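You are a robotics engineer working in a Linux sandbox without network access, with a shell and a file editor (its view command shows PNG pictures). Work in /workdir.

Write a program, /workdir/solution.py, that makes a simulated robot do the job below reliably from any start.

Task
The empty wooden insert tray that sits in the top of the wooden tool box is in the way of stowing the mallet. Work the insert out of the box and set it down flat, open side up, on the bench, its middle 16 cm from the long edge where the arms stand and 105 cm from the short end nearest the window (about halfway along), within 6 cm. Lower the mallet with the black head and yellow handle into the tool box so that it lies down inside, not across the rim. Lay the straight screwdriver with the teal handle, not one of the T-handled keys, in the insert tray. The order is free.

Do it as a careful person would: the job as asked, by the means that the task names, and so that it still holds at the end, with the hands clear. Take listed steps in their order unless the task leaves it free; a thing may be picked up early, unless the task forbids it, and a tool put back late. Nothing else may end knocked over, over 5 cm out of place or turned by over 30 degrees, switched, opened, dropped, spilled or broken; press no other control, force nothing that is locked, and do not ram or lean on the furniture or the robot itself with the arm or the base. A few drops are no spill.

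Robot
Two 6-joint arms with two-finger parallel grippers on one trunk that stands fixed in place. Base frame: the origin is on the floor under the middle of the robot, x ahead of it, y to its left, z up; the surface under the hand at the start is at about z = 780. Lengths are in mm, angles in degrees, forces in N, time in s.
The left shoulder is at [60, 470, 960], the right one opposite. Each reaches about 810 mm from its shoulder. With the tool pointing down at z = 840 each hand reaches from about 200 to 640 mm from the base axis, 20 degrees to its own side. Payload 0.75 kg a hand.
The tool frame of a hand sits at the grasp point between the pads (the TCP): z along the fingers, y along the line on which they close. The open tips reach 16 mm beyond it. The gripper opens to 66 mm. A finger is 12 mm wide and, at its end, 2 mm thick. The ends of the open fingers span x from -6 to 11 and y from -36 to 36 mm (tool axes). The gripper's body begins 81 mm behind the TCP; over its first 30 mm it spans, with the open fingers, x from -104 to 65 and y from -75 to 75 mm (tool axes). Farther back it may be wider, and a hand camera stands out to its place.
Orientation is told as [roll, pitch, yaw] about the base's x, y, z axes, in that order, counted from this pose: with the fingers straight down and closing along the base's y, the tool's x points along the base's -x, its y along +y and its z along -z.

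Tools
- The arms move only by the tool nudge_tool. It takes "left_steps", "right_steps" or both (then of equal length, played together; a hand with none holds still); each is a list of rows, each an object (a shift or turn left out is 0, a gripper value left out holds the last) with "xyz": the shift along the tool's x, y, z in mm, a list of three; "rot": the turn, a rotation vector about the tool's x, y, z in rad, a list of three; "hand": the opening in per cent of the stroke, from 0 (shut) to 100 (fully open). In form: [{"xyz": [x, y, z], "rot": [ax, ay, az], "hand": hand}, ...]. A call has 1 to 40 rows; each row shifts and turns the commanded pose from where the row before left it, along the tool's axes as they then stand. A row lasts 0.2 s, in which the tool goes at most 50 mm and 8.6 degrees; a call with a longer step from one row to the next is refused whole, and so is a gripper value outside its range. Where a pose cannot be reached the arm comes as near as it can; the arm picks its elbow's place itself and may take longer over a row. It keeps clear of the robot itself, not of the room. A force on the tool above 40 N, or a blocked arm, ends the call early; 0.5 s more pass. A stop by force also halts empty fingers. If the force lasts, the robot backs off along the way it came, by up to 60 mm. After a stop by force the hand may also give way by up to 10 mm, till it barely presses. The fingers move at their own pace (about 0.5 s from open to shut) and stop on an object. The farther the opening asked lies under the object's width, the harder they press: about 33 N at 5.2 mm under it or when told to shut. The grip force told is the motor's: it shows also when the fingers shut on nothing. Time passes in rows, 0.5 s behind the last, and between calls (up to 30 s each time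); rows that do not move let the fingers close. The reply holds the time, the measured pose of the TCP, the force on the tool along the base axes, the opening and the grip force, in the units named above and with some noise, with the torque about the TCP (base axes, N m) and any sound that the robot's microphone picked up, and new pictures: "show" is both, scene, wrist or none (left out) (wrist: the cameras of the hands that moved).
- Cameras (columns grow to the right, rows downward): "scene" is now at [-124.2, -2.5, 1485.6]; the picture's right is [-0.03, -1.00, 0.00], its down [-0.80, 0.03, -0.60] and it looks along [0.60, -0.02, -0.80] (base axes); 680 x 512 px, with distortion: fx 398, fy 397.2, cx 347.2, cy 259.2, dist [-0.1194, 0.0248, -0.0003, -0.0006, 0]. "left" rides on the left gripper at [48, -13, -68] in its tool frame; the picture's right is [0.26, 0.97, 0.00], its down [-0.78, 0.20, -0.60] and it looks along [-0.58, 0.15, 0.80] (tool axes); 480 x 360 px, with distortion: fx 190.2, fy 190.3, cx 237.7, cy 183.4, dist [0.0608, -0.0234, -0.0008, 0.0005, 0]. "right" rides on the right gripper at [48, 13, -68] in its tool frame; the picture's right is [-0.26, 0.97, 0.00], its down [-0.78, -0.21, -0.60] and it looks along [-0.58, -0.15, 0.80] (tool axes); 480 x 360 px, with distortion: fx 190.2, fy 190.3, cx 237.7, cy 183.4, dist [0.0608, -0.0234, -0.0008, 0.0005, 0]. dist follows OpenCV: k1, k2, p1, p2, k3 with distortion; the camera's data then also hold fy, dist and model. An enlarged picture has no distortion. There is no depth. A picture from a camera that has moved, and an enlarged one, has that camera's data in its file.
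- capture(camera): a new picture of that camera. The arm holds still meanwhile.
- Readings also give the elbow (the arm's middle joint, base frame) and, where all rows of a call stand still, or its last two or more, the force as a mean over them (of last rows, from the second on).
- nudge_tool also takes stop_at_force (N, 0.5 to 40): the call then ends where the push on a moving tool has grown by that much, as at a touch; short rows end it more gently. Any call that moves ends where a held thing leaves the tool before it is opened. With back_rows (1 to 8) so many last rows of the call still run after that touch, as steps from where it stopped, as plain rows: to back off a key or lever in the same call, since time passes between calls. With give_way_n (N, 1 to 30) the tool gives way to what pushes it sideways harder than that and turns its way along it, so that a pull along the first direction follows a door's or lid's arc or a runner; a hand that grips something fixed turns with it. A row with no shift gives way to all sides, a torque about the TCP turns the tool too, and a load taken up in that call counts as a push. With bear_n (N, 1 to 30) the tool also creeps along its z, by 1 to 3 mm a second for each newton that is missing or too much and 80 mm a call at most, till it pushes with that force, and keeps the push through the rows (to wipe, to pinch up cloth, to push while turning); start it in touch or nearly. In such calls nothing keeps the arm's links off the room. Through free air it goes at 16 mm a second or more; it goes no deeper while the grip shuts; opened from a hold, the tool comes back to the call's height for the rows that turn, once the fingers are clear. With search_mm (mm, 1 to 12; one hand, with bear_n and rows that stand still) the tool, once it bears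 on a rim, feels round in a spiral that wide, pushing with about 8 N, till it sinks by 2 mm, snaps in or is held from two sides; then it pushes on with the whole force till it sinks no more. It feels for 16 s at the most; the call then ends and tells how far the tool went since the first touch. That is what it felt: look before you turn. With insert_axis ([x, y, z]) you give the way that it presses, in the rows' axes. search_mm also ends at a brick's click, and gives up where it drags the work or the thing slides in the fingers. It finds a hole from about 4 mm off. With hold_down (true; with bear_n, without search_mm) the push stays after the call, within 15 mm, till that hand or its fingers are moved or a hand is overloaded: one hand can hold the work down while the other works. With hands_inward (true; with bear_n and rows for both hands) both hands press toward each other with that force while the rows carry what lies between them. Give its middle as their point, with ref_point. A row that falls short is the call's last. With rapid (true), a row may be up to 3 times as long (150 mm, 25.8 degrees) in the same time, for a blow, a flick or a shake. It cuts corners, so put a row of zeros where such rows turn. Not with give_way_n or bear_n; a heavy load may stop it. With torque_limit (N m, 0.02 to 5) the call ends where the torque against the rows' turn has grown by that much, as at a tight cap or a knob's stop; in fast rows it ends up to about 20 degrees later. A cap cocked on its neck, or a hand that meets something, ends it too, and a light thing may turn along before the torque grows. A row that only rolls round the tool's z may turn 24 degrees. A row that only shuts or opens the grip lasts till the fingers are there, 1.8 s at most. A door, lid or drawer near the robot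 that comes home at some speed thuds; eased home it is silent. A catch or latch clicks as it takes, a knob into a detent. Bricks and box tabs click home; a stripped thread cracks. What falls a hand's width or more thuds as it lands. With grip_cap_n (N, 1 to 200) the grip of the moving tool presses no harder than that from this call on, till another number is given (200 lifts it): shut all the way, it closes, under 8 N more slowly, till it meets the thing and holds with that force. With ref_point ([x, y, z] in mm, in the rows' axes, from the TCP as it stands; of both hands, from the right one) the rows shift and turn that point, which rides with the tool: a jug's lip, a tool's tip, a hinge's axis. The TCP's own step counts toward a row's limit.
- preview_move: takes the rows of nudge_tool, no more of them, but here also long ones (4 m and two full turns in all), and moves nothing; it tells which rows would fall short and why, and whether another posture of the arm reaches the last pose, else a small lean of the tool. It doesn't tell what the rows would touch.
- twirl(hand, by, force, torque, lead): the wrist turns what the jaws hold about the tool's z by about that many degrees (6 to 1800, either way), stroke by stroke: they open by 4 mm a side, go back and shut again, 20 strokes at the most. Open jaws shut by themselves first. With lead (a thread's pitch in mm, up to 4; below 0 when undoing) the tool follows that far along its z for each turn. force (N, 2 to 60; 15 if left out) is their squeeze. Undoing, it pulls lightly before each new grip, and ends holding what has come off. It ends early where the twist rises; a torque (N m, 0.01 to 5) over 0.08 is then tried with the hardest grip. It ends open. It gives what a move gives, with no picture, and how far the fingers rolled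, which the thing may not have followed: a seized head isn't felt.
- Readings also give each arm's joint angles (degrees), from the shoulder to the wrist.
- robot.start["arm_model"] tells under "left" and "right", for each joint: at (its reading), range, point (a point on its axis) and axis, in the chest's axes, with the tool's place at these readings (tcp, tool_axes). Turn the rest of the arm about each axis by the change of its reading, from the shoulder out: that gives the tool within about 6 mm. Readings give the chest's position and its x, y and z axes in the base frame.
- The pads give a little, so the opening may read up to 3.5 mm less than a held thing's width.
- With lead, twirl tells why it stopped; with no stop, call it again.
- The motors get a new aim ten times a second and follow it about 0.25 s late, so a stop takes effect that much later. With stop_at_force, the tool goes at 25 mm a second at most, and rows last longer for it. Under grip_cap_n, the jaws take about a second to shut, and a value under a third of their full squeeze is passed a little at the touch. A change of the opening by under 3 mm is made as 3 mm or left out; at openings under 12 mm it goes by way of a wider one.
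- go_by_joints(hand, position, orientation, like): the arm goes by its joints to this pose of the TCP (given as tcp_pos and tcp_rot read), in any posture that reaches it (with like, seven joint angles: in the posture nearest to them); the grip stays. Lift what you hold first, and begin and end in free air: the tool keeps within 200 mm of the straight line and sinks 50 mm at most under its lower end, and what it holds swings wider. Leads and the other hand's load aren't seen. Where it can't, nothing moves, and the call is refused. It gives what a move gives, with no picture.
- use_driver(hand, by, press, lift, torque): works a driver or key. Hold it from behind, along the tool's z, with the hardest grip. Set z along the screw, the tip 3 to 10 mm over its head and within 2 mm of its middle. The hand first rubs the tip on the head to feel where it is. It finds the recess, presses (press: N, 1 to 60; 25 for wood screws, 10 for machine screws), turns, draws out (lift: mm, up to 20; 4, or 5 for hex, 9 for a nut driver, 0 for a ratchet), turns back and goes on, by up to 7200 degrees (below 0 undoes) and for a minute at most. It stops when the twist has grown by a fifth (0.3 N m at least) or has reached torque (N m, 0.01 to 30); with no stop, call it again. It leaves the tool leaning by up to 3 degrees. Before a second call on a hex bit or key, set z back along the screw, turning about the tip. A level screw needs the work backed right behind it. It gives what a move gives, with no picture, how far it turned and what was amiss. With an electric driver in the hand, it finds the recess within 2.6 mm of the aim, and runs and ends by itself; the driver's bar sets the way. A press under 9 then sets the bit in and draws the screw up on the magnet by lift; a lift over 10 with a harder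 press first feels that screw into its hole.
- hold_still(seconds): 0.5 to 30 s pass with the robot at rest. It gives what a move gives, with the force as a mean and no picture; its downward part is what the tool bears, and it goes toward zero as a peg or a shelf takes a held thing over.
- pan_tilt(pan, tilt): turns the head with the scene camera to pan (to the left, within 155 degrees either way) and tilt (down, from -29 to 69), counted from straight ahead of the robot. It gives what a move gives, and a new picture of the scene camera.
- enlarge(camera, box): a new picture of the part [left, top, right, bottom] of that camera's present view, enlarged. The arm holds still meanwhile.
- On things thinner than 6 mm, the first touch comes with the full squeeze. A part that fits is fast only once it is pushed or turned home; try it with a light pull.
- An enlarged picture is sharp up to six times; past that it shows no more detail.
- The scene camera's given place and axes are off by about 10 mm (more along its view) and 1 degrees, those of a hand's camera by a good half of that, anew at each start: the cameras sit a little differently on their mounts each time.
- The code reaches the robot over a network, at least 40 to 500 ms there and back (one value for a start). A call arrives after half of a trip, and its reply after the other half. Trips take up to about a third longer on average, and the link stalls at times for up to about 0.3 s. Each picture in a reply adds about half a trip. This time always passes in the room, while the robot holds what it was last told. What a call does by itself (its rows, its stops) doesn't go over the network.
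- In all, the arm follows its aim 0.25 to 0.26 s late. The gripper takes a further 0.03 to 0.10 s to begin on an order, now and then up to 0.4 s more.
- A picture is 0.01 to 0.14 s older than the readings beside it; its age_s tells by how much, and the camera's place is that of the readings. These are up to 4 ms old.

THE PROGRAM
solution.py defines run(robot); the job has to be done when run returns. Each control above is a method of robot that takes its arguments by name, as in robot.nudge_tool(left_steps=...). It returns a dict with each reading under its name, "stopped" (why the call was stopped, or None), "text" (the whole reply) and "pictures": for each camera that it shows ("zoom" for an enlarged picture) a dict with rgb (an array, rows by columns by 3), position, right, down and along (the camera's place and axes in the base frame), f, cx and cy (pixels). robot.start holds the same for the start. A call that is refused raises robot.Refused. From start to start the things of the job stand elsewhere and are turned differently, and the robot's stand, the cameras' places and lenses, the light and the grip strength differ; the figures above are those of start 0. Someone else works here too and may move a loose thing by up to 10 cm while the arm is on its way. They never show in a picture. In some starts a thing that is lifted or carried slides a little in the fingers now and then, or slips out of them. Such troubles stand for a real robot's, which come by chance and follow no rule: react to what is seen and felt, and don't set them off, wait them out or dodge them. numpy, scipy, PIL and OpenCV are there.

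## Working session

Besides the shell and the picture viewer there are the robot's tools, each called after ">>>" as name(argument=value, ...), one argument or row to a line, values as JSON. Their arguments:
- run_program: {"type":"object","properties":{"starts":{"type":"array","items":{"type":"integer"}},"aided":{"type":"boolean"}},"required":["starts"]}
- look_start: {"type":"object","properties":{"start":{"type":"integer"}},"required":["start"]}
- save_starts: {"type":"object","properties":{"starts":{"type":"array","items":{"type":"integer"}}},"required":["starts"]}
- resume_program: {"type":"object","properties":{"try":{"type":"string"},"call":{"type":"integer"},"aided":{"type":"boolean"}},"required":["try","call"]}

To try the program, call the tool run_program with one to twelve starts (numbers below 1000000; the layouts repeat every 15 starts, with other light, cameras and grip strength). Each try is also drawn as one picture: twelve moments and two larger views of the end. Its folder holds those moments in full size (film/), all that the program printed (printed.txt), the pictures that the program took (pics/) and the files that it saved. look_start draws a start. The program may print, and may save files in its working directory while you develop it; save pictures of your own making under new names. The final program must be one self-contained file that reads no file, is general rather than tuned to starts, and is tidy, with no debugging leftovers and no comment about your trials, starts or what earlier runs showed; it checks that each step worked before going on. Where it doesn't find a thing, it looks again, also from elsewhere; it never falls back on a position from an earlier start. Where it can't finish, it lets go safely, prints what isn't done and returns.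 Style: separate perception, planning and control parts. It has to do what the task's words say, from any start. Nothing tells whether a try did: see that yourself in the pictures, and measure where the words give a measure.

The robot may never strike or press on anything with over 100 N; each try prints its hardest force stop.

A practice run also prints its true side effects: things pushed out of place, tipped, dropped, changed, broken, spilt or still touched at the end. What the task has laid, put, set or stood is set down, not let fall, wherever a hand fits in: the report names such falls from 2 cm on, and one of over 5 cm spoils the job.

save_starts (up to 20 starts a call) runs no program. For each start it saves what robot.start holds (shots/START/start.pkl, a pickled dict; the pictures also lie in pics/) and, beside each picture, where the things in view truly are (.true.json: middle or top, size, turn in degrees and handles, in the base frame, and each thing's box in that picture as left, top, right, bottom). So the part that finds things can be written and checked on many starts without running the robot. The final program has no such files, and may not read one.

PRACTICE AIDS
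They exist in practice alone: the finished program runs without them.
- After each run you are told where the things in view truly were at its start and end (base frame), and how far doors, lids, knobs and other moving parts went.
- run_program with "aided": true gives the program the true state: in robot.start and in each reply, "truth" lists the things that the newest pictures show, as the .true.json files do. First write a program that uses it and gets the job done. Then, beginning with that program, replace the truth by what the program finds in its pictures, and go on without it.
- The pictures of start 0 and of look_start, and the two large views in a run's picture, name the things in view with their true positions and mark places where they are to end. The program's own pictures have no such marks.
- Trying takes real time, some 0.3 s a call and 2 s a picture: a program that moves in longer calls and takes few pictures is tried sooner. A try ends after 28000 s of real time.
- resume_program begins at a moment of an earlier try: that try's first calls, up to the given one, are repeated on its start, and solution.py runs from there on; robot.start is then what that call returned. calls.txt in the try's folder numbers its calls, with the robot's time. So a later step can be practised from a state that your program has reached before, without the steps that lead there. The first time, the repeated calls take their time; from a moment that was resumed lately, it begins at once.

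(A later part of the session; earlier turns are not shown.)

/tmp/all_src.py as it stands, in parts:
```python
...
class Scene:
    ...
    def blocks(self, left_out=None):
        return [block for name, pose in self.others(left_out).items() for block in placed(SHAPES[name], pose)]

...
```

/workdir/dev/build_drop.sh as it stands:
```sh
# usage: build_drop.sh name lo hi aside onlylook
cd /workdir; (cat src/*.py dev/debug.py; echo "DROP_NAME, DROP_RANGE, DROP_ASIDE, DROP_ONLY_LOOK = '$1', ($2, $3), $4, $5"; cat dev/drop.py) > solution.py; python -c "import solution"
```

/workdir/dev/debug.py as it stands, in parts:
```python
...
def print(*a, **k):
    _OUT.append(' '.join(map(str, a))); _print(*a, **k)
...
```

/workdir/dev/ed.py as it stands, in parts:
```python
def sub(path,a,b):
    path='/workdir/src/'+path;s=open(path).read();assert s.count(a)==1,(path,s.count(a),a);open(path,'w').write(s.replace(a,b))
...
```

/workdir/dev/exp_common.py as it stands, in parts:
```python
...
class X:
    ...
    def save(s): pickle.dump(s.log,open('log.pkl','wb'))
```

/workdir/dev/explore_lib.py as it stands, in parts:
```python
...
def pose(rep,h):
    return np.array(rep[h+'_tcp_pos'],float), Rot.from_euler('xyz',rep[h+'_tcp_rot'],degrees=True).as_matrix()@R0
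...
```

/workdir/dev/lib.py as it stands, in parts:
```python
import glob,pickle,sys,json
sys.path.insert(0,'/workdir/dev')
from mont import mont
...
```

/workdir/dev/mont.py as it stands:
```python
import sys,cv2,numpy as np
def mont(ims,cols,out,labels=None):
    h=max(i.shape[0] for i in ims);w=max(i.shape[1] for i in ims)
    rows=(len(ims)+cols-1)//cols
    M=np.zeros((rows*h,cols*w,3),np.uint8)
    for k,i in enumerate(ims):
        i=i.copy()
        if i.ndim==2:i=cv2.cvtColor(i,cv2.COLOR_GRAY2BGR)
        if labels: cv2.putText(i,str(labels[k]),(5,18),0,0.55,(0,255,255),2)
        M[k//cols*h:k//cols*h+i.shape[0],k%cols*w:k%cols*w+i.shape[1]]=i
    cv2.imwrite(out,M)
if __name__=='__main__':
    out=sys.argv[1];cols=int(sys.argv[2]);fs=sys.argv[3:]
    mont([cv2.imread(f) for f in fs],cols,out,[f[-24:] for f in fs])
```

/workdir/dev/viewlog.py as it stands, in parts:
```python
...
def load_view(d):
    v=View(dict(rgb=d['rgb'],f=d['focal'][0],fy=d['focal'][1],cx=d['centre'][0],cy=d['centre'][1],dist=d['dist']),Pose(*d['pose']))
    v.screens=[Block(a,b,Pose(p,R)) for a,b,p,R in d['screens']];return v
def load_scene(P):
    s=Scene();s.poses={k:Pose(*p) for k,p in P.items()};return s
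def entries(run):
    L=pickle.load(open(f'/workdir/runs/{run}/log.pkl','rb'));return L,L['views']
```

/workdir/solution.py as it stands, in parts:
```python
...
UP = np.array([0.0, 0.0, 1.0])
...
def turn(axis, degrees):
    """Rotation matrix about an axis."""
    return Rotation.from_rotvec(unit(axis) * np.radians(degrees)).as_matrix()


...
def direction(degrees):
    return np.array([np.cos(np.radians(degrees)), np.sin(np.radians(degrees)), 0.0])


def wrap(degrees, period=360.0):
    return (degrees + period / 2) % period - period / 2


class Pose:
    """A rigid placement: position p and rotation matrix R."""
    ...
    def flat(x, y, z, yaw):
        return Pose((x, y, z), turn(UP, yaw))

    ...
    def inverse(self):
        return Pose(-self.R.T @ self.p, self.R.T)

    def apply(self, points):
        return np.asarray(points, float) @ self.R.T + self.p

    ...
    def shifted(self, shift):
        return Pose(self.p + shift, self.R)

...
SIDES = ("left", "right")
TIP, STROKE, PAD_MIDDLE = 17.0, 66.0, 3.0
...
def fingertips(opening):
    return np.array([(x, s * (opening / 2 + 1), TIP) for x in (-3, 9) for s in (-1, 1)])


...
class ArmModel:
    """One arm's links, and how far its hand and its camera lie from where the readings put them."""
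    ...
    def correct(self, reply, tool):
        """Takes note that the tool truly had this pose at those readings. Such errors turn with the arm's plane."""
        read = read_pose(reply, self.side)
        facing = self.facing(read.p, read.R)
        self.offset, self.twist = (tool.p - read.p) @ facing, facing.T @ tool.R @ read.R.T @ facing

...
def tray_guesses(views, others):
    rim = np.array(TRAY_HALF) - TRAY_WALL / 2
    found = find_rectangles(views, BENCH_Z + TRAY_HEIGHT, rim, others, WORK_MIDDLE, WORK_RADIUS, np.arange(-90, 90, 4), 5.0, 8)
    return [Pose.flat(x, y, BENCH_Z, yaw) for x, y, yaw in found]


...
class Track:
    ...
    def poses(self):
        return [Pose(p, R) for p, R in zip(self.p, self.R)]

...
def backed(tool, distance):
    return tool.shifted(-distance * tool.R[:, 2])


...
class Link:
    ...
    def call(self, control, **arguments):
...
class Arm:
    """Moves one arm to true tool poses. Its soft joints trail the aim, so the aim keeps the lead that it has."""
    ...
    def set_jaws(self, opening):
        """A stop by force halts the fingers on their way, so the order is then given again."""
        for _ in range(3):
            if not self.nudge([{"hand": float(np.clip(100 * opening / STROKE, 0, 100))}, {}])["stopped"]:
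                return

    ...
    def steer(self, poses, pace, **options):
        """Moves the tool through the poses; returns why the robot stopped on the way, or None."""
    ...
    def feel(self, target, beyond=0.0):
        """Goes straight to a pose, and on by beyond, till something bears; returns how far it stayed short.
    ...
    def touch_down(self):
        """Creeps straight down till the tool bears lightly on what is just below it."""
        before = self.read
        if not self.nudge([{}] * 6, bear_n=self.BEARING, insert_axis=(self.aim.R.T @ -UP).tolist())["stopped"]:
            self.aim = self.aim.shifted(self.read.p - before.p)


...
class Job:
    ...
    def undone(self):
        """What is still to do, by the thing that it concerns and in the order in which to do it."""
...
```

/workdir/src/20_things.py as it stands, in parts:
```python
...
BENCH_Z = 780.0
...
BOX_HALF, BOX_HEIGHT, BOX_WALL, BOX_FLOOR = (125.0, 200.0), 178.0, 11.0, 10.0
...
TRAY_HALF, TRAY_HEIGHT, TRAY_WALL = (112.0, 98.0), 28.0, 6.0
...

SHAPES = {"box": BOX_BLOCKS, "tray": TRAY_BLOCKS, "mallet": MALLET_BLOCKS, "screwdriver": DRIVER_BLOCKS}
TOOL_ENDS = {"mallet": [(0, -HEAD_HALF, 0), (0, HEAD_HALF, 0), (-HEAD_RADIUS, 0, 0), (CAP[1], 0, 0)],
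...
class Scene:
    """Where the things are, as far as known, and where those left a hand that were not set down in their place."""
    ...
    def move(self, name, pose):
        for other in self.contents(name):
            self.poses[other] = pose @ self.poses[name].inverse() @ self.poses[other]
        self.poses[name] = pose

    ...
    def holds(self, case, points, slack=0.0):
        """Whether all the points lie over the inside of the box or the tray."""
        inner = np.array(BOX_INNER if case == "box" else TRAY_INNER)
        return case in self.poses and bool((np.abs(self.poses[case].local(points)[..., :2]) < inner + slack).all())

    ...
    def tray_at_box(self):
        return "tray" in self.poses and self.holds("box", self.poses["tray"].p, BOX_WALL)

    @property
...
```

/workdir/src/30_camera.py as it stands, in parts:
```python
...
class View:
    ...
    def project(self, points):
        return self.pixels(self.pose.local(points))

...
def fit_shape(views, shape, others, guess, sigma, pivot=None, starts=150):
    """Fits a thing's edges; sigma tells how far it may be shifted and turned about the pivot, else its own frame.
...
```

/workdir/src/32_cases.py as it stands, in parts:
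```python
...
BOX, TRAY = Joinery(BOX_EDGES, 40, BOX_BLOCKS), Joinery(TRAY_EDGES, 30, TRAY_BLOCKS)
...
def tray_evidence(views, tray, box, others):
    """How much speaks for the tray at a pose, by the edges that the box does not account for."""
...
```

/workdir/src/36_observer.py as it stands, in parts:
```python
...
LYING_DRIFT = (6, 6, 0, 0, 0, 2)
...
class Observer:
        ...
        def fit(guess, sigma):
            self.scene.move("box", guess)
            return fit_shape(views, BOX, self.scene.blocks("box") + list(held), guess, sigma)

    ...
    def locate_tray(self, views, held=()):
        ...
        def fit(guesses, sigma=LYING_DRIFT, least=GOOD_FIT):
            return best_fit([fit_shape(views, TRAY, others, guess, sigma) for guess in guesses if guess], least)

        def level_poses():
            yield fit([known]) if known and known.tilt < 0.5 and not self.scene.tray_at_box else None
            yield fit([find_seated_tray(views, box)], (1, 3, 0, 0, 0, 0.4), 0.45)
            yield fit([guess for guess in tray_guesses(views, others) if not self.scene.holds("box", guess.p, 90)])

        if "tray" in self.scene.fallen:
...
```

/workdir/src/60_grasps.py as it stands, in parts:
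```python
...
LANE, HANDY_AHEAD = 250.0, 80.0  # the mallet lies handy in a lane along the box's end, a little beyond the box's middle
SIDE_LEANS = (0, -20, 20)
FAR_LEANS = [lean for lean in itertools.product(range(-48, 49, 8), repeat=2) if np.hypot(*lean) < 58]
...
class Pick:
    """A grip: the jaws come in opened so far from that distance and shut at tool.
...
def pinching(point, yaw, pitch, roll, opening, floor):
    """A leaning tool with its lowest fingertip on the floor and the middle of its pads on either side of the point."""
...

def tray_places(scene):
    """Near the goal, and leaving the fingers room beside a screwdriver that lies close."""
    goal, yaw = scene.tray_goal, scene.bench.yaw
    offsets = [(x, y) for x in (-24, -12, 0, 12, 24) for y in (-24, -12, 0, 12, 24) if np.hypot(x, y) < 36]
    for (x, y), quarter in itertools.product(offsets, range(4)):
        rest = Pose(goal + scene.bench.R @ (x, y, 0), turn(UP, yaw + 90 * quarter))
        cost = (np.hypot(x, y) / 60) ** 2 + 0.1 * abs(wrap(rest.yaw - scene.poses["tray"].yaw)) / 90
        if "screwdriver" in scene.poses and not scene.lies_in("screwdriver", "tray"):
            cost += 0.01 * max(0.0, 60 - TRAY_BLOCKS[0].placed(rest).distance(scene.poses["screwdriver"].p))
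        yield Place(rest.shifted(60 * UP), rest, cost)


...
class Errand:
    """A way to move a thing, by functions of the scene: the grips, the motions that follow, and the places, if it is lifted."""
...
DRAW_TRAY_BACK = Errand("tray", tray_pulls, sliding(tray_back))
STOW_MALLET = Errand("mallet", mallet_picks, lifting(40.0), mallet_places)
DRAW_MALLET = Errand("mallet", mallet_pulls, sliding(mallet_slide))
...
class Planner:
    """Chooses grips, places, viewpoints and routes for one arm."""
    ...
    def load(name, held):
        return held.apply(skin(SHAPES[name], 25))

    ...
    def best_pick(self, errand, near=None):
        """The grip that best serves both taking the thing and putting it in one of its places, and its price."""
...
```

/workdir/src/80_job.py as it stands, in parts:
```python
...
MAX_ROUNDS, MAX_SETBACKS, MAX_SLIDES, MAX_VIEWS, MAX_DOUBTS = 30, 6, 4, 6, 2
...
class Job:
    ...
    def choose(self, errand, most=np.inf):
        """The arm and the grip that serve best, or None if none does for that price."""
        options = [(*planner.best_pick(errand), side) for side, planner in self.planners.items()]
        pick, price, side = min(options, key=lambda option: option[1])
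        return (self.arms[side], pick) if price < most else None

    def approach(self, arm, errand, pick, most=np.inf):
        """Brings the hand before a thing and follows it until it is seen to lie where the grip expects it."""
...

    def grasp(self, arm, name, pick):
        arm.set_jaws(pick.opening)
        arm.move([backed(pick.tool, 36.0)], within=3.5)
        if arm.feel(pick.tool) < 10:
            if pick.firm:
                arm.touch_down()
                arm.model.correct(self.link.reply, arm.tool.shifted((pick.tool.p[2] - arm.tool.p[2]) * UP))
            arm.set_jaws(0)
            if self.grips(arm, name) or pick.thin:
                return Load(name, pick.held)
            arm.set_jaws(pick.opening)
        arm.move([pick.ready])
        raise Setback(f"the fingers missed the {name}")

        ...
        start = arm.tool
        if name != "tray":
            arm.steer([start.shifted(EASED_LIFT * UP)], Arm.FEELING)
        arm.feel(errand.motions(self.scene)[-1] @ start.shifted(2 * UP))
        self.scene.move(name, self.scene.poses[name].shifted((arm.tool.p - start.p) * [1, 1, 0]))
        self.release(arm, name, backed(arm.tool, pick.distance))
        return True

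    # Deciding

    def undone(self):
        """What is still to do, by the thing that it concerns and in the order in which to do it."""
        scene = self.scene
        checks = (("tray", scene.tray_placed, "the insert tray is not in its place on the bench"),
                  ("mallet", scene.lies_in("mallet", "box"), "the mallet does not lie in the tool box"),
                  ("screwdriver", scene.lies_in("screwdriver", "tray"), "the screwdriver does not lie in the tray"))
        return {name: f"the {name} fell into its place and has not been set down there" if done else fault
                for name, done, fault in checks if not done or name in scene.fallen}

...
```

```bash
cd /workdir && python - <<'E'
import sys; sys.path.insert(0,'/workdir/dev')
from ed import *
sub('20_things.py','''SHAPES = {"box"''','''def overturned(tray):
    """The tray the other way up, with the outline that it has at that pose."""
    return tray @ Pose(TRAY_HEIGHT * UP, turn([1, 0, 0], 180))


SHAPES = {"box"''')
sub('20_things.py','''        return "tray" in self.poses and self.holds("box", self.poses["tray"].p, BOX_WALL)
''','''        return "tray" in self.poses and self.holds("box", self.poses["tray"].apply(TRAY_HEIGHT / 2 * UP), BOX_WALL)

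    @property
    def tray_bottom_up(self):
        return "tray" in self.poses and self.poses["tray"].tilt > 170
''')
sub('36_observer.py','''            yield fit([guess for guess in tray_guesses(views, others) if not self.scene.holds("box", guess.p, 90)])
''','''            guesses = [guess for guess in tray_guesses(views, others) if not self.scene.holds("box", guess.p, 90)]
            yield fit(guesses)
            if "tray" in self.scene.fallen:
                yield fit([overturned(guess) for guess in guesses] + [known] * self.scene.tray_bottom_up)
''')
sub('60_grasps.py','''def tray_places(scene):''','''def backstop(scene):
    """Of an overturned tray: the foot of the box's wall beside it, with x toward it; its far side's middle; and its depth."""
    box, tray = scene.poses["box"], scene.poses["tray"]
    side = max(range(4), key=lambda side: box.local(tray.p) @ direction(90 * side) - BOX_HALF[side % 2])
    wall = box @ Pose(direction(90 * side) * BOX_HALF[side % 2], turn(UP, 90 * side))
    local = wall.inverse() @ overturned(tray)
    skew, depth = wrap(local.yaw, 90), 2 * TRAY_HALF[round(local.yaw / 90) % 2]
    return wall, Pose(local.p + direction(skew) * depth / 2, turn(UP, skew)), depth


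def tray_pushes(scene):
    """Spread fingertips on the bench behind the far side of an overturned tray."""
    wall, far, _ = backstop(scene)
    point = wall.apply(far.p + (PUSH_RUN_UP + STROKE / 2 * abs(far.R[1, 0]), 0, 0))
    for flip, pitch in itertools.product((0, 180), (20, 25, 30)):
        tool = pinching(point, wall.yaw + flip, -pitch if flip else pitch, 0, STROKE, BENCH_Z)
        yield Pick(tool, tool.inverse() @ scene.poses["tray"], STROKE, 70.0, 0.01 * (pitch - 20) + 0.001 * flip)


def tray_tipping(scene):
    """The fingertips' motions that push an overturned tray against the box and, if it lies close, tip it up on edge there."""
    wall, far, depth = backstop(scene)
    start = wall.local(next(tray_pushes(scene)).tool.apply(fingertips(STROKE)).mean(axis=0))
    across = np.clip(far.p[1], -60, 60)
    way = [(*start[:2], PUSH_HEIGHT), (depth + 6, across, PUSH_HEIGHT)]
    if np.linalg.norm(far.p[:2] - (depth, across)) < 25 and abs(far.yaw) < 6:
        for angle in np.radians(np.arange(0, 91, 10)):
            radius, sin, cos = depth - PUSH_PRESS, np.sin(angle), np.cos(angle)
            way.append((6 + radius * cos + (TRAY_HEIGHT - PUSH_HEIGHT - 2) * sin, across, radius * sin + PUSH_HEIGHT * cos))
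    return [Pose(wall.R @ (point - start)) for point in way]


def tray_places(scene):''')
sub('60_grasps.py','''SIDE_LEANS = (0''','''PUSH_RUN_UP, PUSH_HEIGHT, PUSH_PRESS = 22.0, 15.0, 10.0
SIDE_LEANS = (0''')
sub('60_grasps.py','''STOW_MALLET = Errand''','''TIP_TRAY_UP = Errand("tray", tray_pushes, tray_tipping)
STOW_MALLET = Errand''')
sub('80_job.py','''    def grasp(self, arm, name, pick):
        arm.set_jaws(pick.opening)
        arm.move([backed(pick.tool, 36.0)], within=3.5)
        if arm.feel(pick.tool) < 10:
            if pick.firm:
                arm.touch_down()
                arm.model.correct(self.link.reply, arm.tool.shifted((pick.tool.p[2] - arm.tool.p[2]) * UP))
            arm.set_jaws(0)
''','''    def reach_in(self, arm, pick):
        """Brings the open fingers to a grip's pose; tells whether they got there."""
        arm.set_jaws(pick.opening)
        arm.move([backed(pick.tool, 36.0)], within=3.5)
        arrived = arm.feel(pick.tool) < 10
        if arrived and pick.firm:
            arm.touch_down()
            arm.model.correct(self.link.reply, arm.tool.shifted((pick.tool.p[2] - arm.tool.p[2]) * UP))
        return arrived

    def grasp(self, arm, name, pick):
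        if self.reach_in(arm, pick):
            arm.set_jaws(0)
''')
sub('80_job.py','''    # Deciding
''','''    def tip_tray_up(self):
        """Stands an overturned tray on edge against the box, where its walls can be gripped; tells whether there was a plan."""
        choice = self.slides["tray"] < MAX_SLIDES + 4 and self.choose(TIP_TRAY_UP)
        if not choice:
            return False
        arm = choice[0]
        self.approach(arm, TIP_TRAY_UP, choice[1])
        pick, _ = self.planners[arm.side].best_pick(TIP_TRAY_UP, near=arm.tool)
        self.slides["tray"] += 1
        if pick and self.reach_in(arm, pick):
            raised, pushed, *arc = (motion @ pick.tool for motion in TIP_TRAY_UP.motions(self.scene))
            arm.move([raised], Arm.FEELING, within=3.0)
            if arm.feel(pushed) < 12 and arc:
                arm.steer(arc, Arm.FEELING)
                wall, far, depth = backstop(self.scene)
                middle = Pose((TRAY_HEIGHT / 2, far.p[1], depth / 2), turn([0, 1, 0], -90) @ far.R.T)
                self.scene.move("tray", wall @ middle @ Pose(R=wall.R.T @ self.scene.poses["tray"].R) @ Pose(-TRAY_HEIGHT / 2 * UP))
                self.scene.fallen["tray"] = overturned(self.scene.poses["tray"]) if False else self.scene.fallen["tray"]
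        arm.move([backed(arm.tool, 60.0)])
        return True

    # Deciding
''')
sub('80_job.py','''        scene = self.scene
        if scene.tray_at_box:
            if scene.poses["tray"].p[2]''','''        scene = self.scene
        if scene.tray_bottom_up:
            return self.tip_tray_up()
        if scene.tray_at_box:
            if scene.poses["tray"].p[2]''')
E
python - <<'E'
import sys; sys.path.insert(0,'/workdir/dev')
from ed import *
sub('80_job.py','''                self.scene.fallen["tray"] = overturned(self.scene.poses["tray"]) if False else self.scene.fallen["tray"]
''','')
E
sh dev/build.sh; cat > dev/t91.py <<'E'
import sys, pickle; sys.path.insert(0,'/workdir')
from solution import *
np.set_printoptions(precision=1,suppress=True)
start=pickle.load(open('shots/0/start.pkl','rb'))
for bx,by,gx,gy in ((340,-20,350,330),(440,30,450,380),(325,-47,350,280)):
  for dx,gap,yaw in ((0,3,0),(0,50,1),(30,40,20),(-20,3,88)):
    scene=Scene(); scene.poses['box']=Pose.flat(bx,by,780,0); scene.bench=Pose.flat(gx-160,gy-1050,780,0)
    scene.poses['tray']=overturned(Pose.flat(bx+dx,by+200+gap+(98 if yaw<45 else 112),780,yaw))
    out=[]
    for side in SIDES:
        pl=Planner(ArmModel(start,side),scene)
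        pick,price=pl.best_pick(TIP_TRAY_UP)
        if pick: out.append((side,round(float(price),2),pick.tool.p,pick.tool.R[:,2].round(2).tolist(),pick.tool.R[:,0].round(2).tolist(),len(tray_tipping(scene)),(tray_tipping(scene)[-1]@pick.tool).p))
    print(bx,by,dx,gap,yaw,out)
E
python dev/t91.py
```

```text
340 -20 0 3 0 [('left', 0.41, array([340. , 408.6, 799.2]), [-0.0, -0.5, -0.87], [0.0, 0.87, -0.5], 12, array([340. , 203.9, 983.2]))]
340 -20 0 50 1 [('left', 0.0, array([338.3, 452.3, 799.1]), [-0.0, -0.34, -0.94], [0.0, 0.94, -0.34], 2, array([338.3, 385. , 812. ]))]
340 -20 30 40 20 [('left', 0.0, array([336.5, 447.1, 799.1]), [-0.0, -0.34, -0.94], [0.0, 0.94, -0.34], 2, array([336.5, 385. , 812. ]))]
340 -20 -20 3 88 [('left', 0.0, array([323.9, 433.8, 799.1]), [-0.0, -0.34, -0.94], [0.0, 0.94, -0.34], 12, array([ 323.9,  200. , 1011. ]))]
440 30 0 3 0 [('left', 0.41, array([440. , 458.6, 799.2]), [-0.0, -0.5, -0.87], [0.0, 0.87, -0.5], 12, array([440. , 253.9, 983.2]))]
440 30 0 50 1 [('left', 0.0, array([438.3, 502.3, 799.1]), [-0.0, -0.34, -0.94], [0.0, 0.94, -0.34], 2, array([438.3, 435. , 812. ]))]
440 30 30 40 20 [('left', 0.0, array([436.5, 497.1, 799.1]), [-0.0, -0.34, -0.94], [0.0, 0.94, -0.34], 2, array([436.5, 435. , 812. ]))]
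440 30 -20 3 88 [('left', 0.0, array([423.9, 483.8, 799.1]), [-0.0, -0.34, -0.94], [0.0, 0.94, -0.34], 12, array([ 423.9,  250. , 1011. ]))]
325 -47 0 3 0 [('left', 0.41, array([325. , 381.6, 799.2]), [-0.0, -0.5, -0.87], [0.0, 0.87, -0.5], 12, array([325. , 176.9, 983.2]))]
325 -47 0 50 1 [('left', 0.0, array([323.3, 425.3, 799.1]), [-0.0, -0.34, -0.94], [0.0, 0.94, -0.34], 2, array([323.3, 358. , 812. ]))]
325 -47 30 40 20 [('left', 0.0, array([321.5, 420.1, 799.1]), [-0.0, -0.34, -0.94], [0.0, 0.94, -0.34], 2, array([321.5, 358. , 812. ]))]
325 -47 -20 3 88 [('left', 0.0, array([308.9, 406.8, 799.1]), [-0.0, -0.34, -0.94], [0.0, 0.94, -0.34], 12, array([ 308.9,  173. , 1011. ]))]
```

```bash
cd /workdir && sh dev/build_drop.sh tray 0.42 0.55 6 False
```

```text
(no output)
```

>>> run_program(
  starts=[13,4,12],
  aided=true,
)

```text
start 13: the program ran to its end; ended at 237 s after 96 calls; force stops 0; side effects: none; picture: runs/043_start13/film.png
truly, at the start (base frame, mm): tool tray middle [340.0, 69.0, 942.0], turned -90.0 degrees; stone workbench top [800.0, 340.0, 780.0], turned -90.0 degrees; rubber mallet middle [594.0, -360.0, 809.0], turned -14.0 degrees; wooden tool box middle [347.0, -20.0, 869.0], turned -90.0 degrees; teal screwdriver middle [535.0, 345.0, 789.0], turned -128.0 degrees; tool tray top [340.0, 69.0, 934.0], turned -90.0 degrees; adjustable spanner middle [259.0, -85.0, 798.0], turned -89.0 degrees; long T-handle hex key middle [324.0, 50.0, 795.0], turned -96.0 degrees; 13 mm spanner middle [394.0, 34.0, 794.0], turned -78.0 degrees; long red screwdriver middle [435.0, -78.0, 800.0], turned -91.0 degrees
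truly, at the end (base frame, mm): tool tray middle [352.0, 328.0, 794.0], turned 1.0 degrees; stone workbench top [800.0, 340.0, 780.0], turned -90.0 degrees; rubber mallet middle [594.0, -360.0, 809.0], turned -14.0 degrees; wooden tool box middle [347.0, -20.0, 869.0], turned -90.0 degrees; teal screwdriver middle [536.0, 345.0, 789.0], turned -127.0 degrees; tool tray top [352.0, 328.0, 786.0], turned 1.0 degrees; clutch rotor middle [425.0, 725.0, 840.0], turned to -0.0 degrees (shut 0.0, open 360.0); primer bulb middle [395.0, 788.0, 873.0], slid to -0.0 (shut 0.0, open 6.0); stripped engine middle [451.0, 747.0, 844.0], turned -90.0 degrees; spark plug middle [508.0, -558.0, 791.0], turned -78.0 degrees; choke lever middle [437.0, 821.0, 893.0], turned to 0.0 degrees (shut 0.0, open 60.0); spark plug middle [547.0, -568.0, 790.0], turned -107.0 degrees; steel parts tray middle [540.0, -590.0, 791.0], turned -86.0 degrees; short T-spanner middle [544.0, 560.0, 786.0], turned 18.0 degrees
truly, parts that move: clutch rotor turns from 0 (shut) to 360 (open) degrees: -0 at the start, -0 to -0 on the way, -0 at the end; primer bulb slides from 0 (shut) to 6 (open) mm: -0 at the start, -0 to -0 on the way, -0 at the end; choke lever turns from 0 (shut) to 60 (open) degrees: 0 at the start, 0 to 0 on the way, 0 at the end; clutch drum turns from 0 (shut) to 360 (open) degrees: 0 at the start, 0 to 0 on the way, 0 at the end
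DROP at share 0.49 aside 13.3: [15.4, 258.1, 215.1] [1.2, 1.6, 0.7]
Trying again: the tray has slipped out.
Trying again: the tray has slipped out.
Not done: practice ended early.

start 4: the program ran to its end; ended at 725 s after 285 calls; force stops 0; side effects: none; picture: runs/043_start4/film.png
truly, at the start (base frame, mm): tool tray middle [440.0, 119.0, 942.0], turned -90.0 degrees; stone workbench top [900.0, 390.0, 780.0], turned -90.0 degrees; rubber mallet middle [675.0, -311.0, 809.0], turned 168.0 degrees; wooden tool box middle [447.0, 30.0, 869.0], turned -90.0 degrees; teal screwdriver middle [652.0, 361.0, 789.0], turned 90.0 degrees; tool tray top [440.0, 119.0, 934.0], turned -90.0 degrees; adjustable spanner middle [359.0, -35.0, 798.0], turned -89.0 degrees; long T-handle hex key middle [424.0, 100.0, 795.0], turned -96.0 degrees; 13 mm spanner middle [494.0, 84.0, 794.0], turned -78.0 degrees; long red screwdriver middle [535.0, -28.0, 800.0], turned -91.0 degrees
truly, at the end (base frame, mm): tool tray middle [446.0, 379.0, 794.0], turned -90.0 degrees; stone workbench top [900.0, 390.0, 780.0], turned -90.0 degrees; rubber mallet middle [432.0, 19.0, 824.0], turned -86.0 degrees; wooden tool box middle [447.0, 30.0, 869.0], turned -90.0 degrees; teal screwdriver middle [652.0, 361.0, 789.0], turned 90.0 degrees; tool tray top [446.0, 379.0, 786.0], turned -90.0 degrees
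truly, parts that move: clutch drum turns from 0 (shut) to 360 (open) degrees: 0 at the start, 0 to 0 on the way, 0 at the end; clutch rotor turns from 0 (shut) to 360 (open) degrees: -0 at the start, -0 to -0 on the way, -0 at the end; primer bulb slides from 0 (shut) to 6 (open) mm: -0 at the start, -0 to -0 on the way, -0 at the end; choke lever turns from 0 (shut) to 60 (open) degrees: 0 at the start, 0 to 0 on the way, 0 at the end; clutch rotor turns from 0 (shut) to 360 (open) degrees: -0 at the start, -0 to -0 on the way, -0 at the end; clutch rotor turns from 0 (shut) to 360 (open) degrees: 0 at the start, 0 to 0 on the way, 0 at the end
DROP at share 0.46 aside 6.7: [0.2, 249.1, 211.0] [-0.9, 3.1, 0.1]
Trying again: the tray has slipped out.
Trying again: the mallet is not where it was.
Not done: practice ended early.

start 12: the program ran to its end; ended at 157 s after 79 calls; force stops 0; side effects: none; picture: runs/043_start12/film.png
truly, at the start (base frame, mm): tool tray middle [328.0, 42.0, 942.0], turned -92.0 degrees; stone workbench top [800.0, 290.0, 780.0], turned -90.0 degrees; rubber mallet middle [680.0, -351.0, 809.0], turned 178.0 degrees; wooden tool box middle [332.0, -47.0, 869.0], turned -92.0 degrees; teal screwdriver middle [586.0, 202.0, 789.0], turned -127.0 degrees; tool tray top [328.0, 42.0, 934.0], turned -92.0 degrees; adjustable spanner middle [242.0, -109.0, 798.0], turned -91.0 degrees; 13 mm spanner middle [381.0, 5.0, 794.0], turned -80.0 degrees; long red screwdriver middle [417.0, -108.0, 800.0], turned -93.0 degrees
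truly, at the end (base frame, mm): tool tray middle [341.0, 295.0, 794.0], turned -1.0 degrees; stone workbench top [800.0, 290.0, 780.0], turned -90.0 degrees; rubber mallet middle [680.0, -351.0, 809.0], turned 178.0 degrees; wooden tool box middle [332.0, -46.0, 869.0], turned -92.0 degrees; teal screwdriver middle [586.0, 202.0, 789.0], turned -127.0 degrees; tool tray top [341.0, 295.0, 786.0], turned -1.0 degrees; primer bulb middle [395.0, 737.0, 873.0], slid to -0.0 (shut 0.0, open 6.0); clutch rotor middle [425.0, 675.0, 840.0], turned to -0.0 degrees (shut 0.0, open 360.0); stripped engine middle [451.0, 697.0, 844.0], turned -90.0 degrees; choke lever middle [437.0, 771.0, 893.0], turned to 0.0 degrees (shut 0.0, open 60.0); spark plug middle [508.0, -609.0, 791.0], turned -78.0 degrees; short T-spanner middle [544.0, 510.0, 786.0], turned 18.0 degrees; spark plug middle [547.0, -618.0, 790.0], turned -107.0 degrees
truly, parts that move: primer bulb slides from 0 (shut) to 6 (open) mm: -0 at the start, -0 to -0 on the way, -0 at the end; clutch rotor turns from 0 (shut) to 360 (open) degrees: -0 at the start, -0 to -0 on the way, -0 at the end; choke lever turns from 0 (shut) to 60 (open) degrees: 0 at the start, 0 to 0 on the way, 0 at the end; clutch drum turns from 0 (shut) to 360 (open) degrees: 0 at the start, 0 to 0 on the way, 0 at the end
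DROP at share 0.51 aside 8.7: [7.6, 258.8, 209.8] [1.5, 1.5, 0.4]
Trying again: the tray has slipped out.
Not done: practice ended early.
```

```bash
cd /workdir && for s in 13 4 12; do echo == $s; sed -n '/DROP/,$p' runs/043_start$s/dbg.txt | grep -v "STOP\|locate mallet\|locate screw\|hand [lr]\|move" | cut -c1-150 | head -16; done
```

```text
== 13
DROP at share 0.49 aside 13.3: [15.4, 258.1, 215.1] [1.2, 1.6, 0.7]
[49] jaws 0 -> 0.0 F [-2. -0. -8.] grip 25.7 dz 2.9
Trying again: the tray has slipped out.
[53] locate tray True [368.3 217.7 868.7] -0.6 ERR [ 5.3 -14.3 7.7] -0.6 truetilt 66 (8s)
[55] pick l tray_pick 0.54 [371.1 199.3 964.5] x179 t66>89
[58] locate tray True [367.8 217.8 868.9] -0.6 ERR [ 4.8 -14.2 7.9] -0.6 truetilt 66 (9s)
[63] feel 0.6 l [370.8 199.3 964.6] x179 t66>89 off [1.8 0.2 0.8] 0.2 lead [ 2.9 -1.4 -3.8] F [-12. 6. 1.] w 40.0
[64] jaws 0 -> 5.8 F [-11. 5. 3.] grip 33.5 dz 1.8
[66] held tray [-3.1 -0.5 0.4 -0.9 0.9 -0.4] tilt 65.9 ERR [ 4.3 -15.2 9. ] -1.7 truetilt 66
[66] route tray [[370, 216, 991], [370, 216, 991], [411, 274, 991], [451, 332, 991], [451, 332, 860]]
Trying again: the tray has slipped out.
[71] locate tray True [348.6 330.2 780. ] 87.1 ERR [ 5.6 -1.8 0. ] -0.9 truetilt 0 (6s)
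[73] pick l tray_pick 0.00 [443.3 322.4 803. ] x87 t0>-180
[76] locate tray True [348.7 330.3 780. ] 87.2 ERR [ 5.7 -1.7 0. ] -0.8 truetilt 0 (7s)
[80] feel 2.0 l [443.5 322.7 803. ] x87 t0>-180 off [ 0. -0.2 2. ] 0.2 lead [ -4.2 1.6 -10.1] F [ 4. -0. 12.] w 40.3
[81] touch [443.4 322.5 805. ] F [ 2. -1. 10.]
== 4
DROP at share 0.46 aside 6.7: [0.2, 249.1, 211.0] [-0.9, 3.1, 0.1]
[52] jaws 0 -> 0.0 F [ 0. -1. -9.] grip 25.7 dz 2.0
Trying again: the tray has slipped out.
[56] locate tray True [431.5 312.6 808. ] -89.9 ERR [-18.5 -18.4 28. ] -89.9 truetilt 0 (7s)
[58] pick l tray_pull 0.00 [431.2 450.4 799.1] x90 t20>90
[61] locate tray True [431.7 312.7 808. ] -89.6 ERR [-18.3 -18.3 28. ] -89.6 truetilt 0 (10s)
[61] pick l tray_pull 0.01 [430.8 450.5 799.1] x90 t20>90
[68] feel 3.2 l [430.8 450.5 799.1] x90 t20>90 off [-0.3 -0.4 3.7] 0.1 lead [ 0.3 -0.1 0.2] F [2. 1. 1.] w 65.7
[69] touch [432.5 450.2 802.4] F [-4. 1. 14.]
[73] feel -1.3 l [430.8 464.2 812. ] x90 t20>90 off [1.5 1.1 2.6] 0.5 lead [2.7 0.7 7.2] F [-9. -3. 1.] w 66.0
[76] locate tray True [431.5 312.9 808. ] -89.7 ERR [-18.5 -18.1 28. ] -89.7 truetilt 0 (8s)
[78] pick l tray_pull 0.00 [430.9 450.6 799.1] x90 t20>90
[81] locate tray True [431.4 312.9 808. ] -89.8 ERR [-18.6 -18.1 28. ] -89.8 truetilt 0 (9s)
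[81] pick l tray_pull 0.01 [430.8 450.6 799.1] x90 t20>90
[86] feel 2.2 l [430.8 450.6 799.1] x90 t20>90 off [-1.1 0. 2.3] 0.2 lead [0. 0. 0.] F [-2. 0. 3.] w 65.3
[87] touch [431.8 450.9 801.4] F [-4. 1. 15.]
== 12
DROP at share 0.51 aside 8.7: [7.6, 258.8, 209.8] [1.5, 1.5, 0.4]
[51] jaws 0 -> 0.0 F [ 1. -0. -8.] grip 25.5 dz 2.4
Trying again: the tray has slipped out.
[55] locate tray True [338.3 188.7 870.3] -0.3 ERR [-5.7 -8.3 7.3] 1.7 truetilt 71 (7s)
[56] pick l tray_pick 0.75 [341. 176.7 967.1] x180 t70>90
[59] locate tray True [338.1 188.5 871. ] -0.2 ERR [-5.9 -8.5 8. ] 1.8 truetilt 71 (9s)
[64] feel 2.6 l [341.4 176.6 967.8] x180 t70>90 off [3.2 2.1 1.9] 0.7 lead [ 2. -3.6 -2.1] F [-11. 14. 6.] w 39.9
[65] jaws 0 -> 5.9 F [-9. 12. 4.] grip 32.6 dz -3.5
[67] held tray [-3.7 0.2 -1.7 0.2 0.1 -0.2] tilt 69.4 ERR [-6.2 -9. 7.4] 0.9 truetilt 69
[67] route tray [[340, 192, 993], [340, 192, 1013], [385, 248, 1013], [431, 304, 1013], [431, 304, 864]]
[69] held tray [-0.3 1.2 -1.7 -1.6 -2. 2.3] tilt 2.3 ERR [-5.7 -0.9 -5.2] 2.6 truetilt 1
[72] feel -4.2 l [432.9 301.6 802.7] x-91 t2>54 off [-0.9 -0.3 -4.2] 0.2 lead [-2. 4.5 -3.4] F [ 3. -2. 8.] w 5.6
[75] locate tray True [330.6 296.3 780. ] 90.6 ERR [-10.4 1.3 0. ] 1.6 truetilt 0
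[77] locate tray True [330.6 296.6 780. ] 90.2 ERR [-10.4 1.6 0. ] 1.2 truetilt 0
Not done: practice ended early.
```

```bash
cd /workdir && cat dev/viewlog.py | head -30; cat > dev/t92.py <<'E'
import sys, pickle, glob; sys.path.insert(0,'/workdir'); sys.path.insert(0,'/workdir/dev')
from solution import *
from viewlog import *
E
grep -n "def " dev/viewlog.py
```

```text
from lib import *
def load_view(d):
    v=View(dict(rgb=d['rgb'],f=d['focal'][0],fy=d['focal'][1],cx=d['centre'][0],cy=d['centre'][1],dist=d['dist']),Pose(*d['pose']))
    v.screens=[Block(a,b,Pose(p,R)) for a,b,p,R in d['screens']];return v
def load_scene(P):
    s=Scene();s.poses={k:Pose(*p) for k,p in P.items()};return s
def entries(run):
    L=pickle.load(open(f'/workdir/runs/{run}/log.pkl','rb'));return L,L['views']
2:def load_view(d):
5:def load_scene(P):
7:def entries(run):
```

```bash
cd /workdir && head -12 dev/lib.py; cat > dev/t92.py <<'E'
import sys; sys.path.insert(0,'/workdir/dev')
from viewlog import *
from PIL import Image
L,V=entries(sys.argv[1]); want=[int(a) for a in sys.argv[2:]]
ims=[]
for n,kind,thing,vs,P,a,T in V:
    if thing!='tray' or n not in want: continue
    views=[load_view(d) for d in vs]; sc=load_scene(P); box=sc.poses['box']; others=sc.blocks('tray')
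    gs=[g for g in tray_guesses(views,others) if not sc.holds('box',g.p,90)]
    print(n,'true',T['tray'])
    if T['tray']: gs.append(Pose.flat(*T['tray'][0][:2],780,T['tray'][1]))
    for g in gs:
        r=[]
        for q in (g,overturned(g)):
            p,s=fit_shape(views,TRAY,others,q,LYING_DRIFT); r.append(f"{p.p[:2].round()} {p.yaw:.0f} s{s or 0:.2f} e{tray_evidence(views,p,box,others):.1f}")
        if np.linalg.norm(g.p[:2]-T['tray'][0][:2])<60: print('  ',*r)
    for v in views:
        u=v.project(np.array([*T['tray'][0][:2],800.]));h=90 if v.rgb.shape[1]>500 else 240
        x0=int(np.clip(u[0]-h,0,v.rgb.shape[1]-2*h));y0=int(np.clip(u[1]-h*.75,0,v.rgb.shape[0]-1.5*h))
        ims.append(Image.fromarray(np.asarray(v.rgb,np.uint8)).crop((x0,y0,x0+2*h,y0+int(1.5*h))).resize((420,315),Image.BICUBIC))
W=Image.new('RGB',(420*min(3,len(ims)),315*((len(ims)+2)//3)))
for i,im in enumerate(ims): W.paste(im,(420*(i%3),315*(i//3)))
W.save('view/t92.png')
E
python dev/t92.py 043_start4 56 61
```

```text
import glob,pickle,sys,json
sys.path.insert(0,'/workdir/dev')
from mont import mont
_src=''.join(open(f).read() for f in sorted(glob.glob('/workdir/src/*.py')))
open('/tmp/all_src.py','w').write(_src)
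exec(compile(_src,'/tmp/all_src.py','exec'))
np.set_printoptions(precision=1,suppress=True,linewidth=200)
BOX_PIECES,TRAY_PIECES=BOX.pieces,TRAY.pieces
def bgr(a): return np.ascontiguousarray(a[...,::-1])
def draw(view,sets,scale=1,gain=1.0):
    im=cv2.resize(bgr(np.clip(view.rgb*gain,0,255).astype(np.uint8)),None,fx=scale,fy=scale,interpolation=cv2.INTER_CUBIC)
    for pts,col in sets:
56 true (array([450., 331., 780.]), 0.0, 0)
   [445. 333.] 0 s0.61 e5.7 [429. 326.] -0 s0.69 e4.3
   [445. 332.] 0 s0.61 e5.5 [445. 327.] 0 s0.71 e4.9
   [432. 319.] -90 s0.60 e4.5 [431. 313.] -90 s0.79 e6.7
   [445. 332.] 0 s0.61 e5.5 [445. 327.] 0 s0.70 e4.9
61 true (array([450., 331., 780.]), 0.0, 0)
   [445. 332.] 1 s0.62 e8.4 [445. 327.] 0 s0.68 e7.3
   [445. 332.] 1 s0.62 e9.4 [430. 326.] 0 s0.68 e5.9
   [445. 332.] 0 s0.63 e9.4 [430. 327.] 0 s0.68 e6.3
   [431. 345.] -89 s0.44 e-10.3 [431. 347.] -90 s0.51 e-1.0
   [445. 332.] 0 s0.62 e9.6 [445. 327.] 0 s0.70 e7.2
   [445. 332.] 0 s0.62 e9.5 [445. 327.] 0 s0.70 e7.0
   [445. 332.] 0 s0.63 e9.9 [445. 350.] 1 s0.44 e-4.4
   [445. 332.] 0 s0.63 e9.6 [429. 350.] 0 s0.44 e-3.9
   [445. 332.] 0 s0.63 e9.5 [445. 327.] 0 s0.70 e7.2
```

View /workdir/view/t92.png

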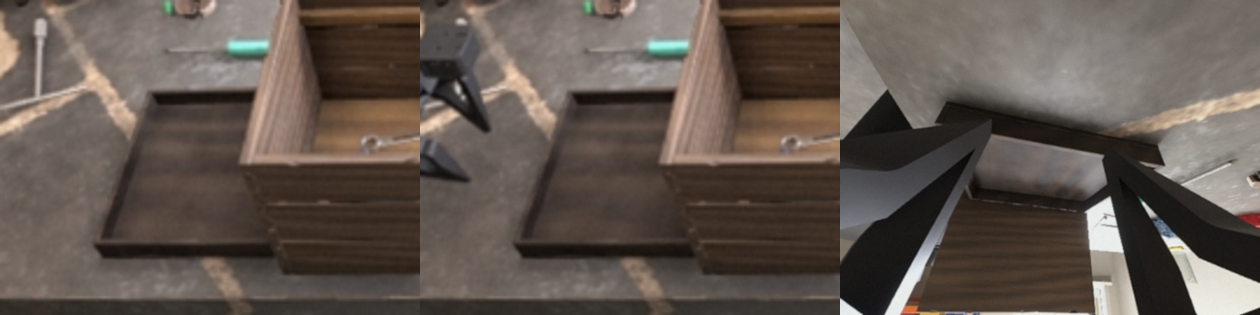

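```bash
cd /workdir && sh dev/build_drop.sh tray 0.54 0.63 4 True
```

```text
(no output)
```

>>> run_program(
  starts=[3013,4,12,6],
  aided=true,
)

```text
start 3013: the program ran to its end; ended at 146 s after 61 calls; force stops 0; side effects: tool tray was dropped, not set down; picture: runs/044_start3013/film.png
truly, at the start (base frame, mm): tool tray middle [340.0, 69.0, 942.0], turned -90.0 degrees; stone workbench top [800.0, 340.0, 780.0], turned -90.0 degrees; rubber mallet middle [594.0, -360.0, 809.0], turned -14.0 degrees; wooden tool box middle [347.0, -20.0, 869.0], turned -90.0 degrees; teal screwdriver middle [535.0, 345.0, 789.0], turned -128.0 degrees; tool tray top [340.0, 69.0, 934.0], turned -90.0 degrees; adjustable spanner middle [259.0, -85.0, 798.0], turned -89.0 degrees; long T-handle hex key middle [324.0, 50.0, 795.0], turned -96.0 degrees; 13 mm spanner middle [394.0, 34.0, 794.0], turned -78.0 degrees; long red screwdriver middle [435.0, -78.0, 800.0], turned -91.0 degrees
truly, at the end (base frame, mm): tool tray middle [363.0, 297.0, 794.0], turned -88.0 degrees; stone workbench top [800.0, 340.0, 780.0], turned -90.0 degrees; rubber mallet middle [594.0, -360.0, 809.0], turned -14.0 degrees; wooden tool box middle [348.0, -21.0, 869.0], turned -90.0 degrees; teal screwdriver middle [535.0, 345.0, 789.0], turned -128.0 degrees; tool tray top [363.0, 297.0, 786.0], turned -88.0 degrees; clutch rotor middle [425.0, 725.0, 840.0], turned to -0.0 degrees (shut 0.0, open 360.0); primer bulb middle [395.0, 788.0, 873.0], slid to -0.0 (shut 0.0, open 6.0); stripped engine middle [451.0, 747.0, 844.0], turned -90.0 degrees; spark plug middle [508.0, -558.0, 791.0], turned -78.0 degrees; choke lever middle [437.0, 821.0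, 893.0], turned to 0.0 degrees (shut 0.0, open 60.0); short T-spanner middle [544.0, 560.0, 786.0], turned 18.0 degrees; spark plug middle [547.0, -568.0, 790.0], turned -107.0 degrees; steel parts tray middle [540.0, -590.0, 791.0], turned -86.0 degrees
truly, parts that move: clutch rotor turns from 0 (shut) to 360 (open) degrees: -0 at the start, -0 to -0 on the way, -0 at the end; primer bulb slides from 0 (shut) to 6 (open) mm: -0 at the start, -0 to -0 on the way, -0 at the end; choke lever turns from 0 (shut) to 60 (open) degrees: 0 at the start, 0 to 0 on the way, 0 at the end; clutch drum turns from 0 (shut) to 360 (open) degrees: 0 at the start, 0 to 0 on the way, 0 at the end
DROP at share 0.55 aside 4.1: [5.1, 285.5, 209.7] [1.3, 1.8, -0.1]
Trying again: the tray has slipped out.
Not done: practice ended early.

start 4: the program ran to its end; ended at 161 s after 69 calls; force stops 0; side effects: tool tray was dropped, not set down; picture: runs/044_start4/film.png
truly, at the start (base frame, mm): tool tray middle [440.0, 119.0, 942.0], turned -90.0 degrees; stone workbench top [900.0, 390.0, 780.0], turned -90.0 degrees; rubber mallet middle [675.0, -311.0, 809.0], turned 168.0 degrees; wooden tool box middle [447.0, 30.0, 869.0], turned -90.0 degrees; teal screwdriver middle [652.0, 361.0, 789.0], turned 90.0 degrees; tool tray top [440.0, 119.0, 934.0], turned -90.0 degrees; adjustable spanner middle [359.0, -35.0, 798.0], turned -89.0 degrees; long T-handle hex key middle [424.0, 100.0, 795.0], turned -96.0 degrees; 13 mm spanner middle [494.0, 84.0, 794.0], turned -78.0 degrees; long red screwdriver middle [535.0, -28.0, 800.0], turned -91.0 degrees
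truly, at the end (base frame, mm): tool tray middle [436.0, 360.0, 794.0], turned -90.0 degrees; stone workbench top [900.0, 390.0, 780.0], turned -90.0 degrees; rubber mallet middle [675.0, -311.0, 809.0], turned 168.0 degrees; wooden tool box middle [447.0, 31.0, 869.0], turned -90.0 degrees; teal screwdriver middle [652.0, 361.0, 789.0], turned 90.0 degrees; tool tray top [436.0, 360.0, 786.0], turned -90.0 degrees
truly, parts that move: clutch drum turns from 0 (shut) to 360 (open) degrees: 0 at the start, 0 to 0 on the way, 0 at the end
DROP at share 0.62 aside 1.8: [-3.1, 323.7, 208.8] [-1.0, 2.8, 0.0]
Trying again: the tray has slipped out.
Not done: practice ended early.

start 12: the program ran to its end; ended at 140 s after 63 calls; force stops 0; side effects: tool tray was dropped, not set down; picture: runs/044_start12/film.png
truly, at the start (base frame, mm): tool tray middle [328.0, 42.0, 942.0], turned -92.0 degrees; stone workbench top [800.0, 290.0, 780.0], turned -90.0 degrees; rubber mallet middle [680.0, -351.0, 809.0], turned 178.0 degrees; wooden tool box middle [332.0, -47.0, 869.0], turned -92.0 degrees; teal screwdriver middle [586.0, 202.0, 789.0], turned -127.0 degrees; tool tray top [328.0, 42.0, 934.0], turned -92.0 degrees; adjustable spanner middle [242.0, -109.0, 798.0], turned -91.0 degrees; 13 mm spanner middle [381.0, 5.0, 794.0], turned -80.0 degrees; long red screwdriver middle [417.0, -108.0, 800.0], turned -93.0 degrees
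truly, at the end (base frame, mm): tool tray middle [336.0, 273.0, 794.0], turned -95.0 degrees; stone workbench top [800.0, 290.0, 780.0], turned -90.0 degrees; rubber mallet middle [680.0, -351.0, 809.0], turned 178.0 degrees; wooden tool box middle [332.0, -47.0, 869.0], turned -92.0 degrees; teal screwdriver middle [586.0, 202.0, 789.0], turned -127.0 degrees; tool tray top [336.0, 273.0, 786.0], turned -95.0 degrees; primer bulb middle [395.0, 737.0, 873.0], slid to -0.0 (shut 0.0, open 6.0); clutch rotor middle [425.0, 675.0, 840.0], turned to -0.0 degrees (shut 0.0, open 360.0); stripped engine middle [451.0, 697.0, 844.0], turned -90.0 degrees; choke lever middle [437.0, 771.0, 893.0], turned to 0.0 degrees (shut 0.0, open 60.0); spark plug middle [508.0, -609.0, 791.0], turned -78.0 degrees; short T-spanner middle [544.0, 510.0, 786.0], turned 18.0 degrees; spark plug middle [547.0, -618.0, 790.0], turned -107.0 degrees; steel parts tray middle [540.0, -640.0, 791.0], turned -86.0 degrees
truly, parts that move: primer bulb slides from 0 (shut) to 6 (open) mm: -0 at the start, -0 to -0 on the way, -0 at the end; clutch rotor turns from 0 (shut) to 360 (open) degrees: -0 at the start, -0 to -0 on the way, -0 at the end; choke lever turns from 0 (shut) to 60 (open) degrees: 0 at the start, 0 to 0 on the way, 0 at the end; clutch drum turns from 0 (shut) to 360 (open) degrees: 0 at the start, 0 to 0 on the way, 0 at the end
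DROP at share 0.55 aside 2.1: [2.8, 280.1, 214.4] [1.5, 1.9, 0.6]
Trying again: the tray has slipped out.
Not done: practice ended early.

start 6: the program ran to its end; ended at 144 s after 60 calls; force stops 0; side effects: tool tray was dropped, not set down; picture: runs/044_start6/film.png
truly, at the start (base frame, mm): tool tray middle [390.0, 69.0, 942.0], turned -90.0 degrees; stone workbench top [850.0, 340.0, 780.0], turned -90.0 degrees; rubber mallet middle [516.0, -342.0, 809.0], turned 15.0 degrees; wooden tool box middle [397.0, -20.0, 869.0], turned -90.0 degrees; teal screwdriver middle [618.0, 233.0, 789.0], turned -147.0 degrees; tool tray top [390.0, 69.0, 934.0], turned -90.0 degrees; adjustable spanner middle [309.0, -85.0, 798.0], turned -89.0 degrees; long T-handle hex key middle [374.0, 50.0, 795.0], turned -96.0 degrees; 13 mm spanner middle [444.0, 34.0, 794.0], turned -78.0 degrees; long red screwdriver middle [485.0, -78.0, 800.0], turned -91.0 degrees
truly, at the end (base frame, mm): tool tray middle [386.0, 298.0, 794.0], turned -91.0 degrees; stone workbench top [850.0, 340.0, 780.0], turned -90.0 degrees; rubber mallet middle [516.0, -342.0, 809.0], turned 15.0 degrees; wooden tool box middle [398.0, -19.0, 869.0], turned -90.0 degrees; teal screwdriver middle [618.0, 233.0, 789.0], turned -147.0 degrees; tool tray top [386.0, 298.0, 786.0], turned -91.0 degrees; clutch rotor middle [475.0, 725.0, 840.0], turned to -0.0 degrees (shut 0.0, open 360.0); primer bulb middle [445.0, 788.0, 873.0], slid to -0.0 (shut 0.0, open 6.0); stripped engine middle [501.0, 747.0, 844.0], turned -90.0 degrees; choke lever middle [487.0, 821.0, 893.0], turned to 0.0 degrees (shut 0.0, open 60.0); spark plug middle [558.0, -558.0, 791.0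], turned -78.0 degrees
truly, parts that move: clutch rotor turns from 0 (shut) to 360 (open) degrees: -0 at the start, -0 to -0 on the way, -0 at the end; primer bulb slides from 0 (shut) to 6 (open) mm: -0 at the start, -0 to -0 on the way, -0 at the end; choke lever turns from 0 (shut) to 60 (open) degrees: 0 at the start, 0 to 0 on the way, 0 at the end; clutch drum turns from 0 (shut) to 360 (open) degrees: 0 at the start, 0 to 0 on the way, 0 at the end
DROP at share 0.60 aside -5.7: [-6.7, 321.1, 207.6] [0.2, 2.2, -0.1]
Trying again: the tray has slipped out.
Not done: practice ended early.
```

```bash
cd /workdir && cat > dev/resume.py <<'E'


# ---- development only: goes on from a moment at which the tray has fallen
class _Enough(Exception): pass
_init = Job.__init__
def _resume_init(self, robot):
    class R:
        Refused = robot.Refused
        start = pickle.load(open(RESUME_LOG, 'rb'))['start']
        def __getattr__(s, n): return getattr(robot, n)
    _init(self, R())
    self.link.call('nudge_tool', left_steps=[{}])
    for arm in self.arms.values(): arm.aim = arm.read
Job.__init__ = _resume_init
_survey = Job.survey
def _resume_survey(self):
    _survey(self)
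    self.scene.fallen['tray'] = self.scene.poses['box'] @ Pose((0, 330, 150))
    self.scene.poses.pop('tray', None)
Job.survey = _resume_survey
_stock = Job.take_stock
def _resume_stock(self, doubted=()):
    _stock(self, doubted)
    if 'tray' not in self.undone() or len(_LOG) > 170: raise _Enough()
Job.take_stock = _resume_stock
_work = Job.work
def _resume_work(self):
    try: return _work(self)
    except _Enough: return ['practice ended early']
Job.work = _resume_work
E
cat > dev/build_resume.sh <<'E'
cd /workdir; (cat src/*.py dev/debug.py; echo "RESUME_LOG = '/workdir/runs/$1/log.pkl'"; cat dev/resume.py) > solution.py; python -c "import solution"
E
sh dev/build_resume.sh 044_start3013
```

```text
(no output)
```

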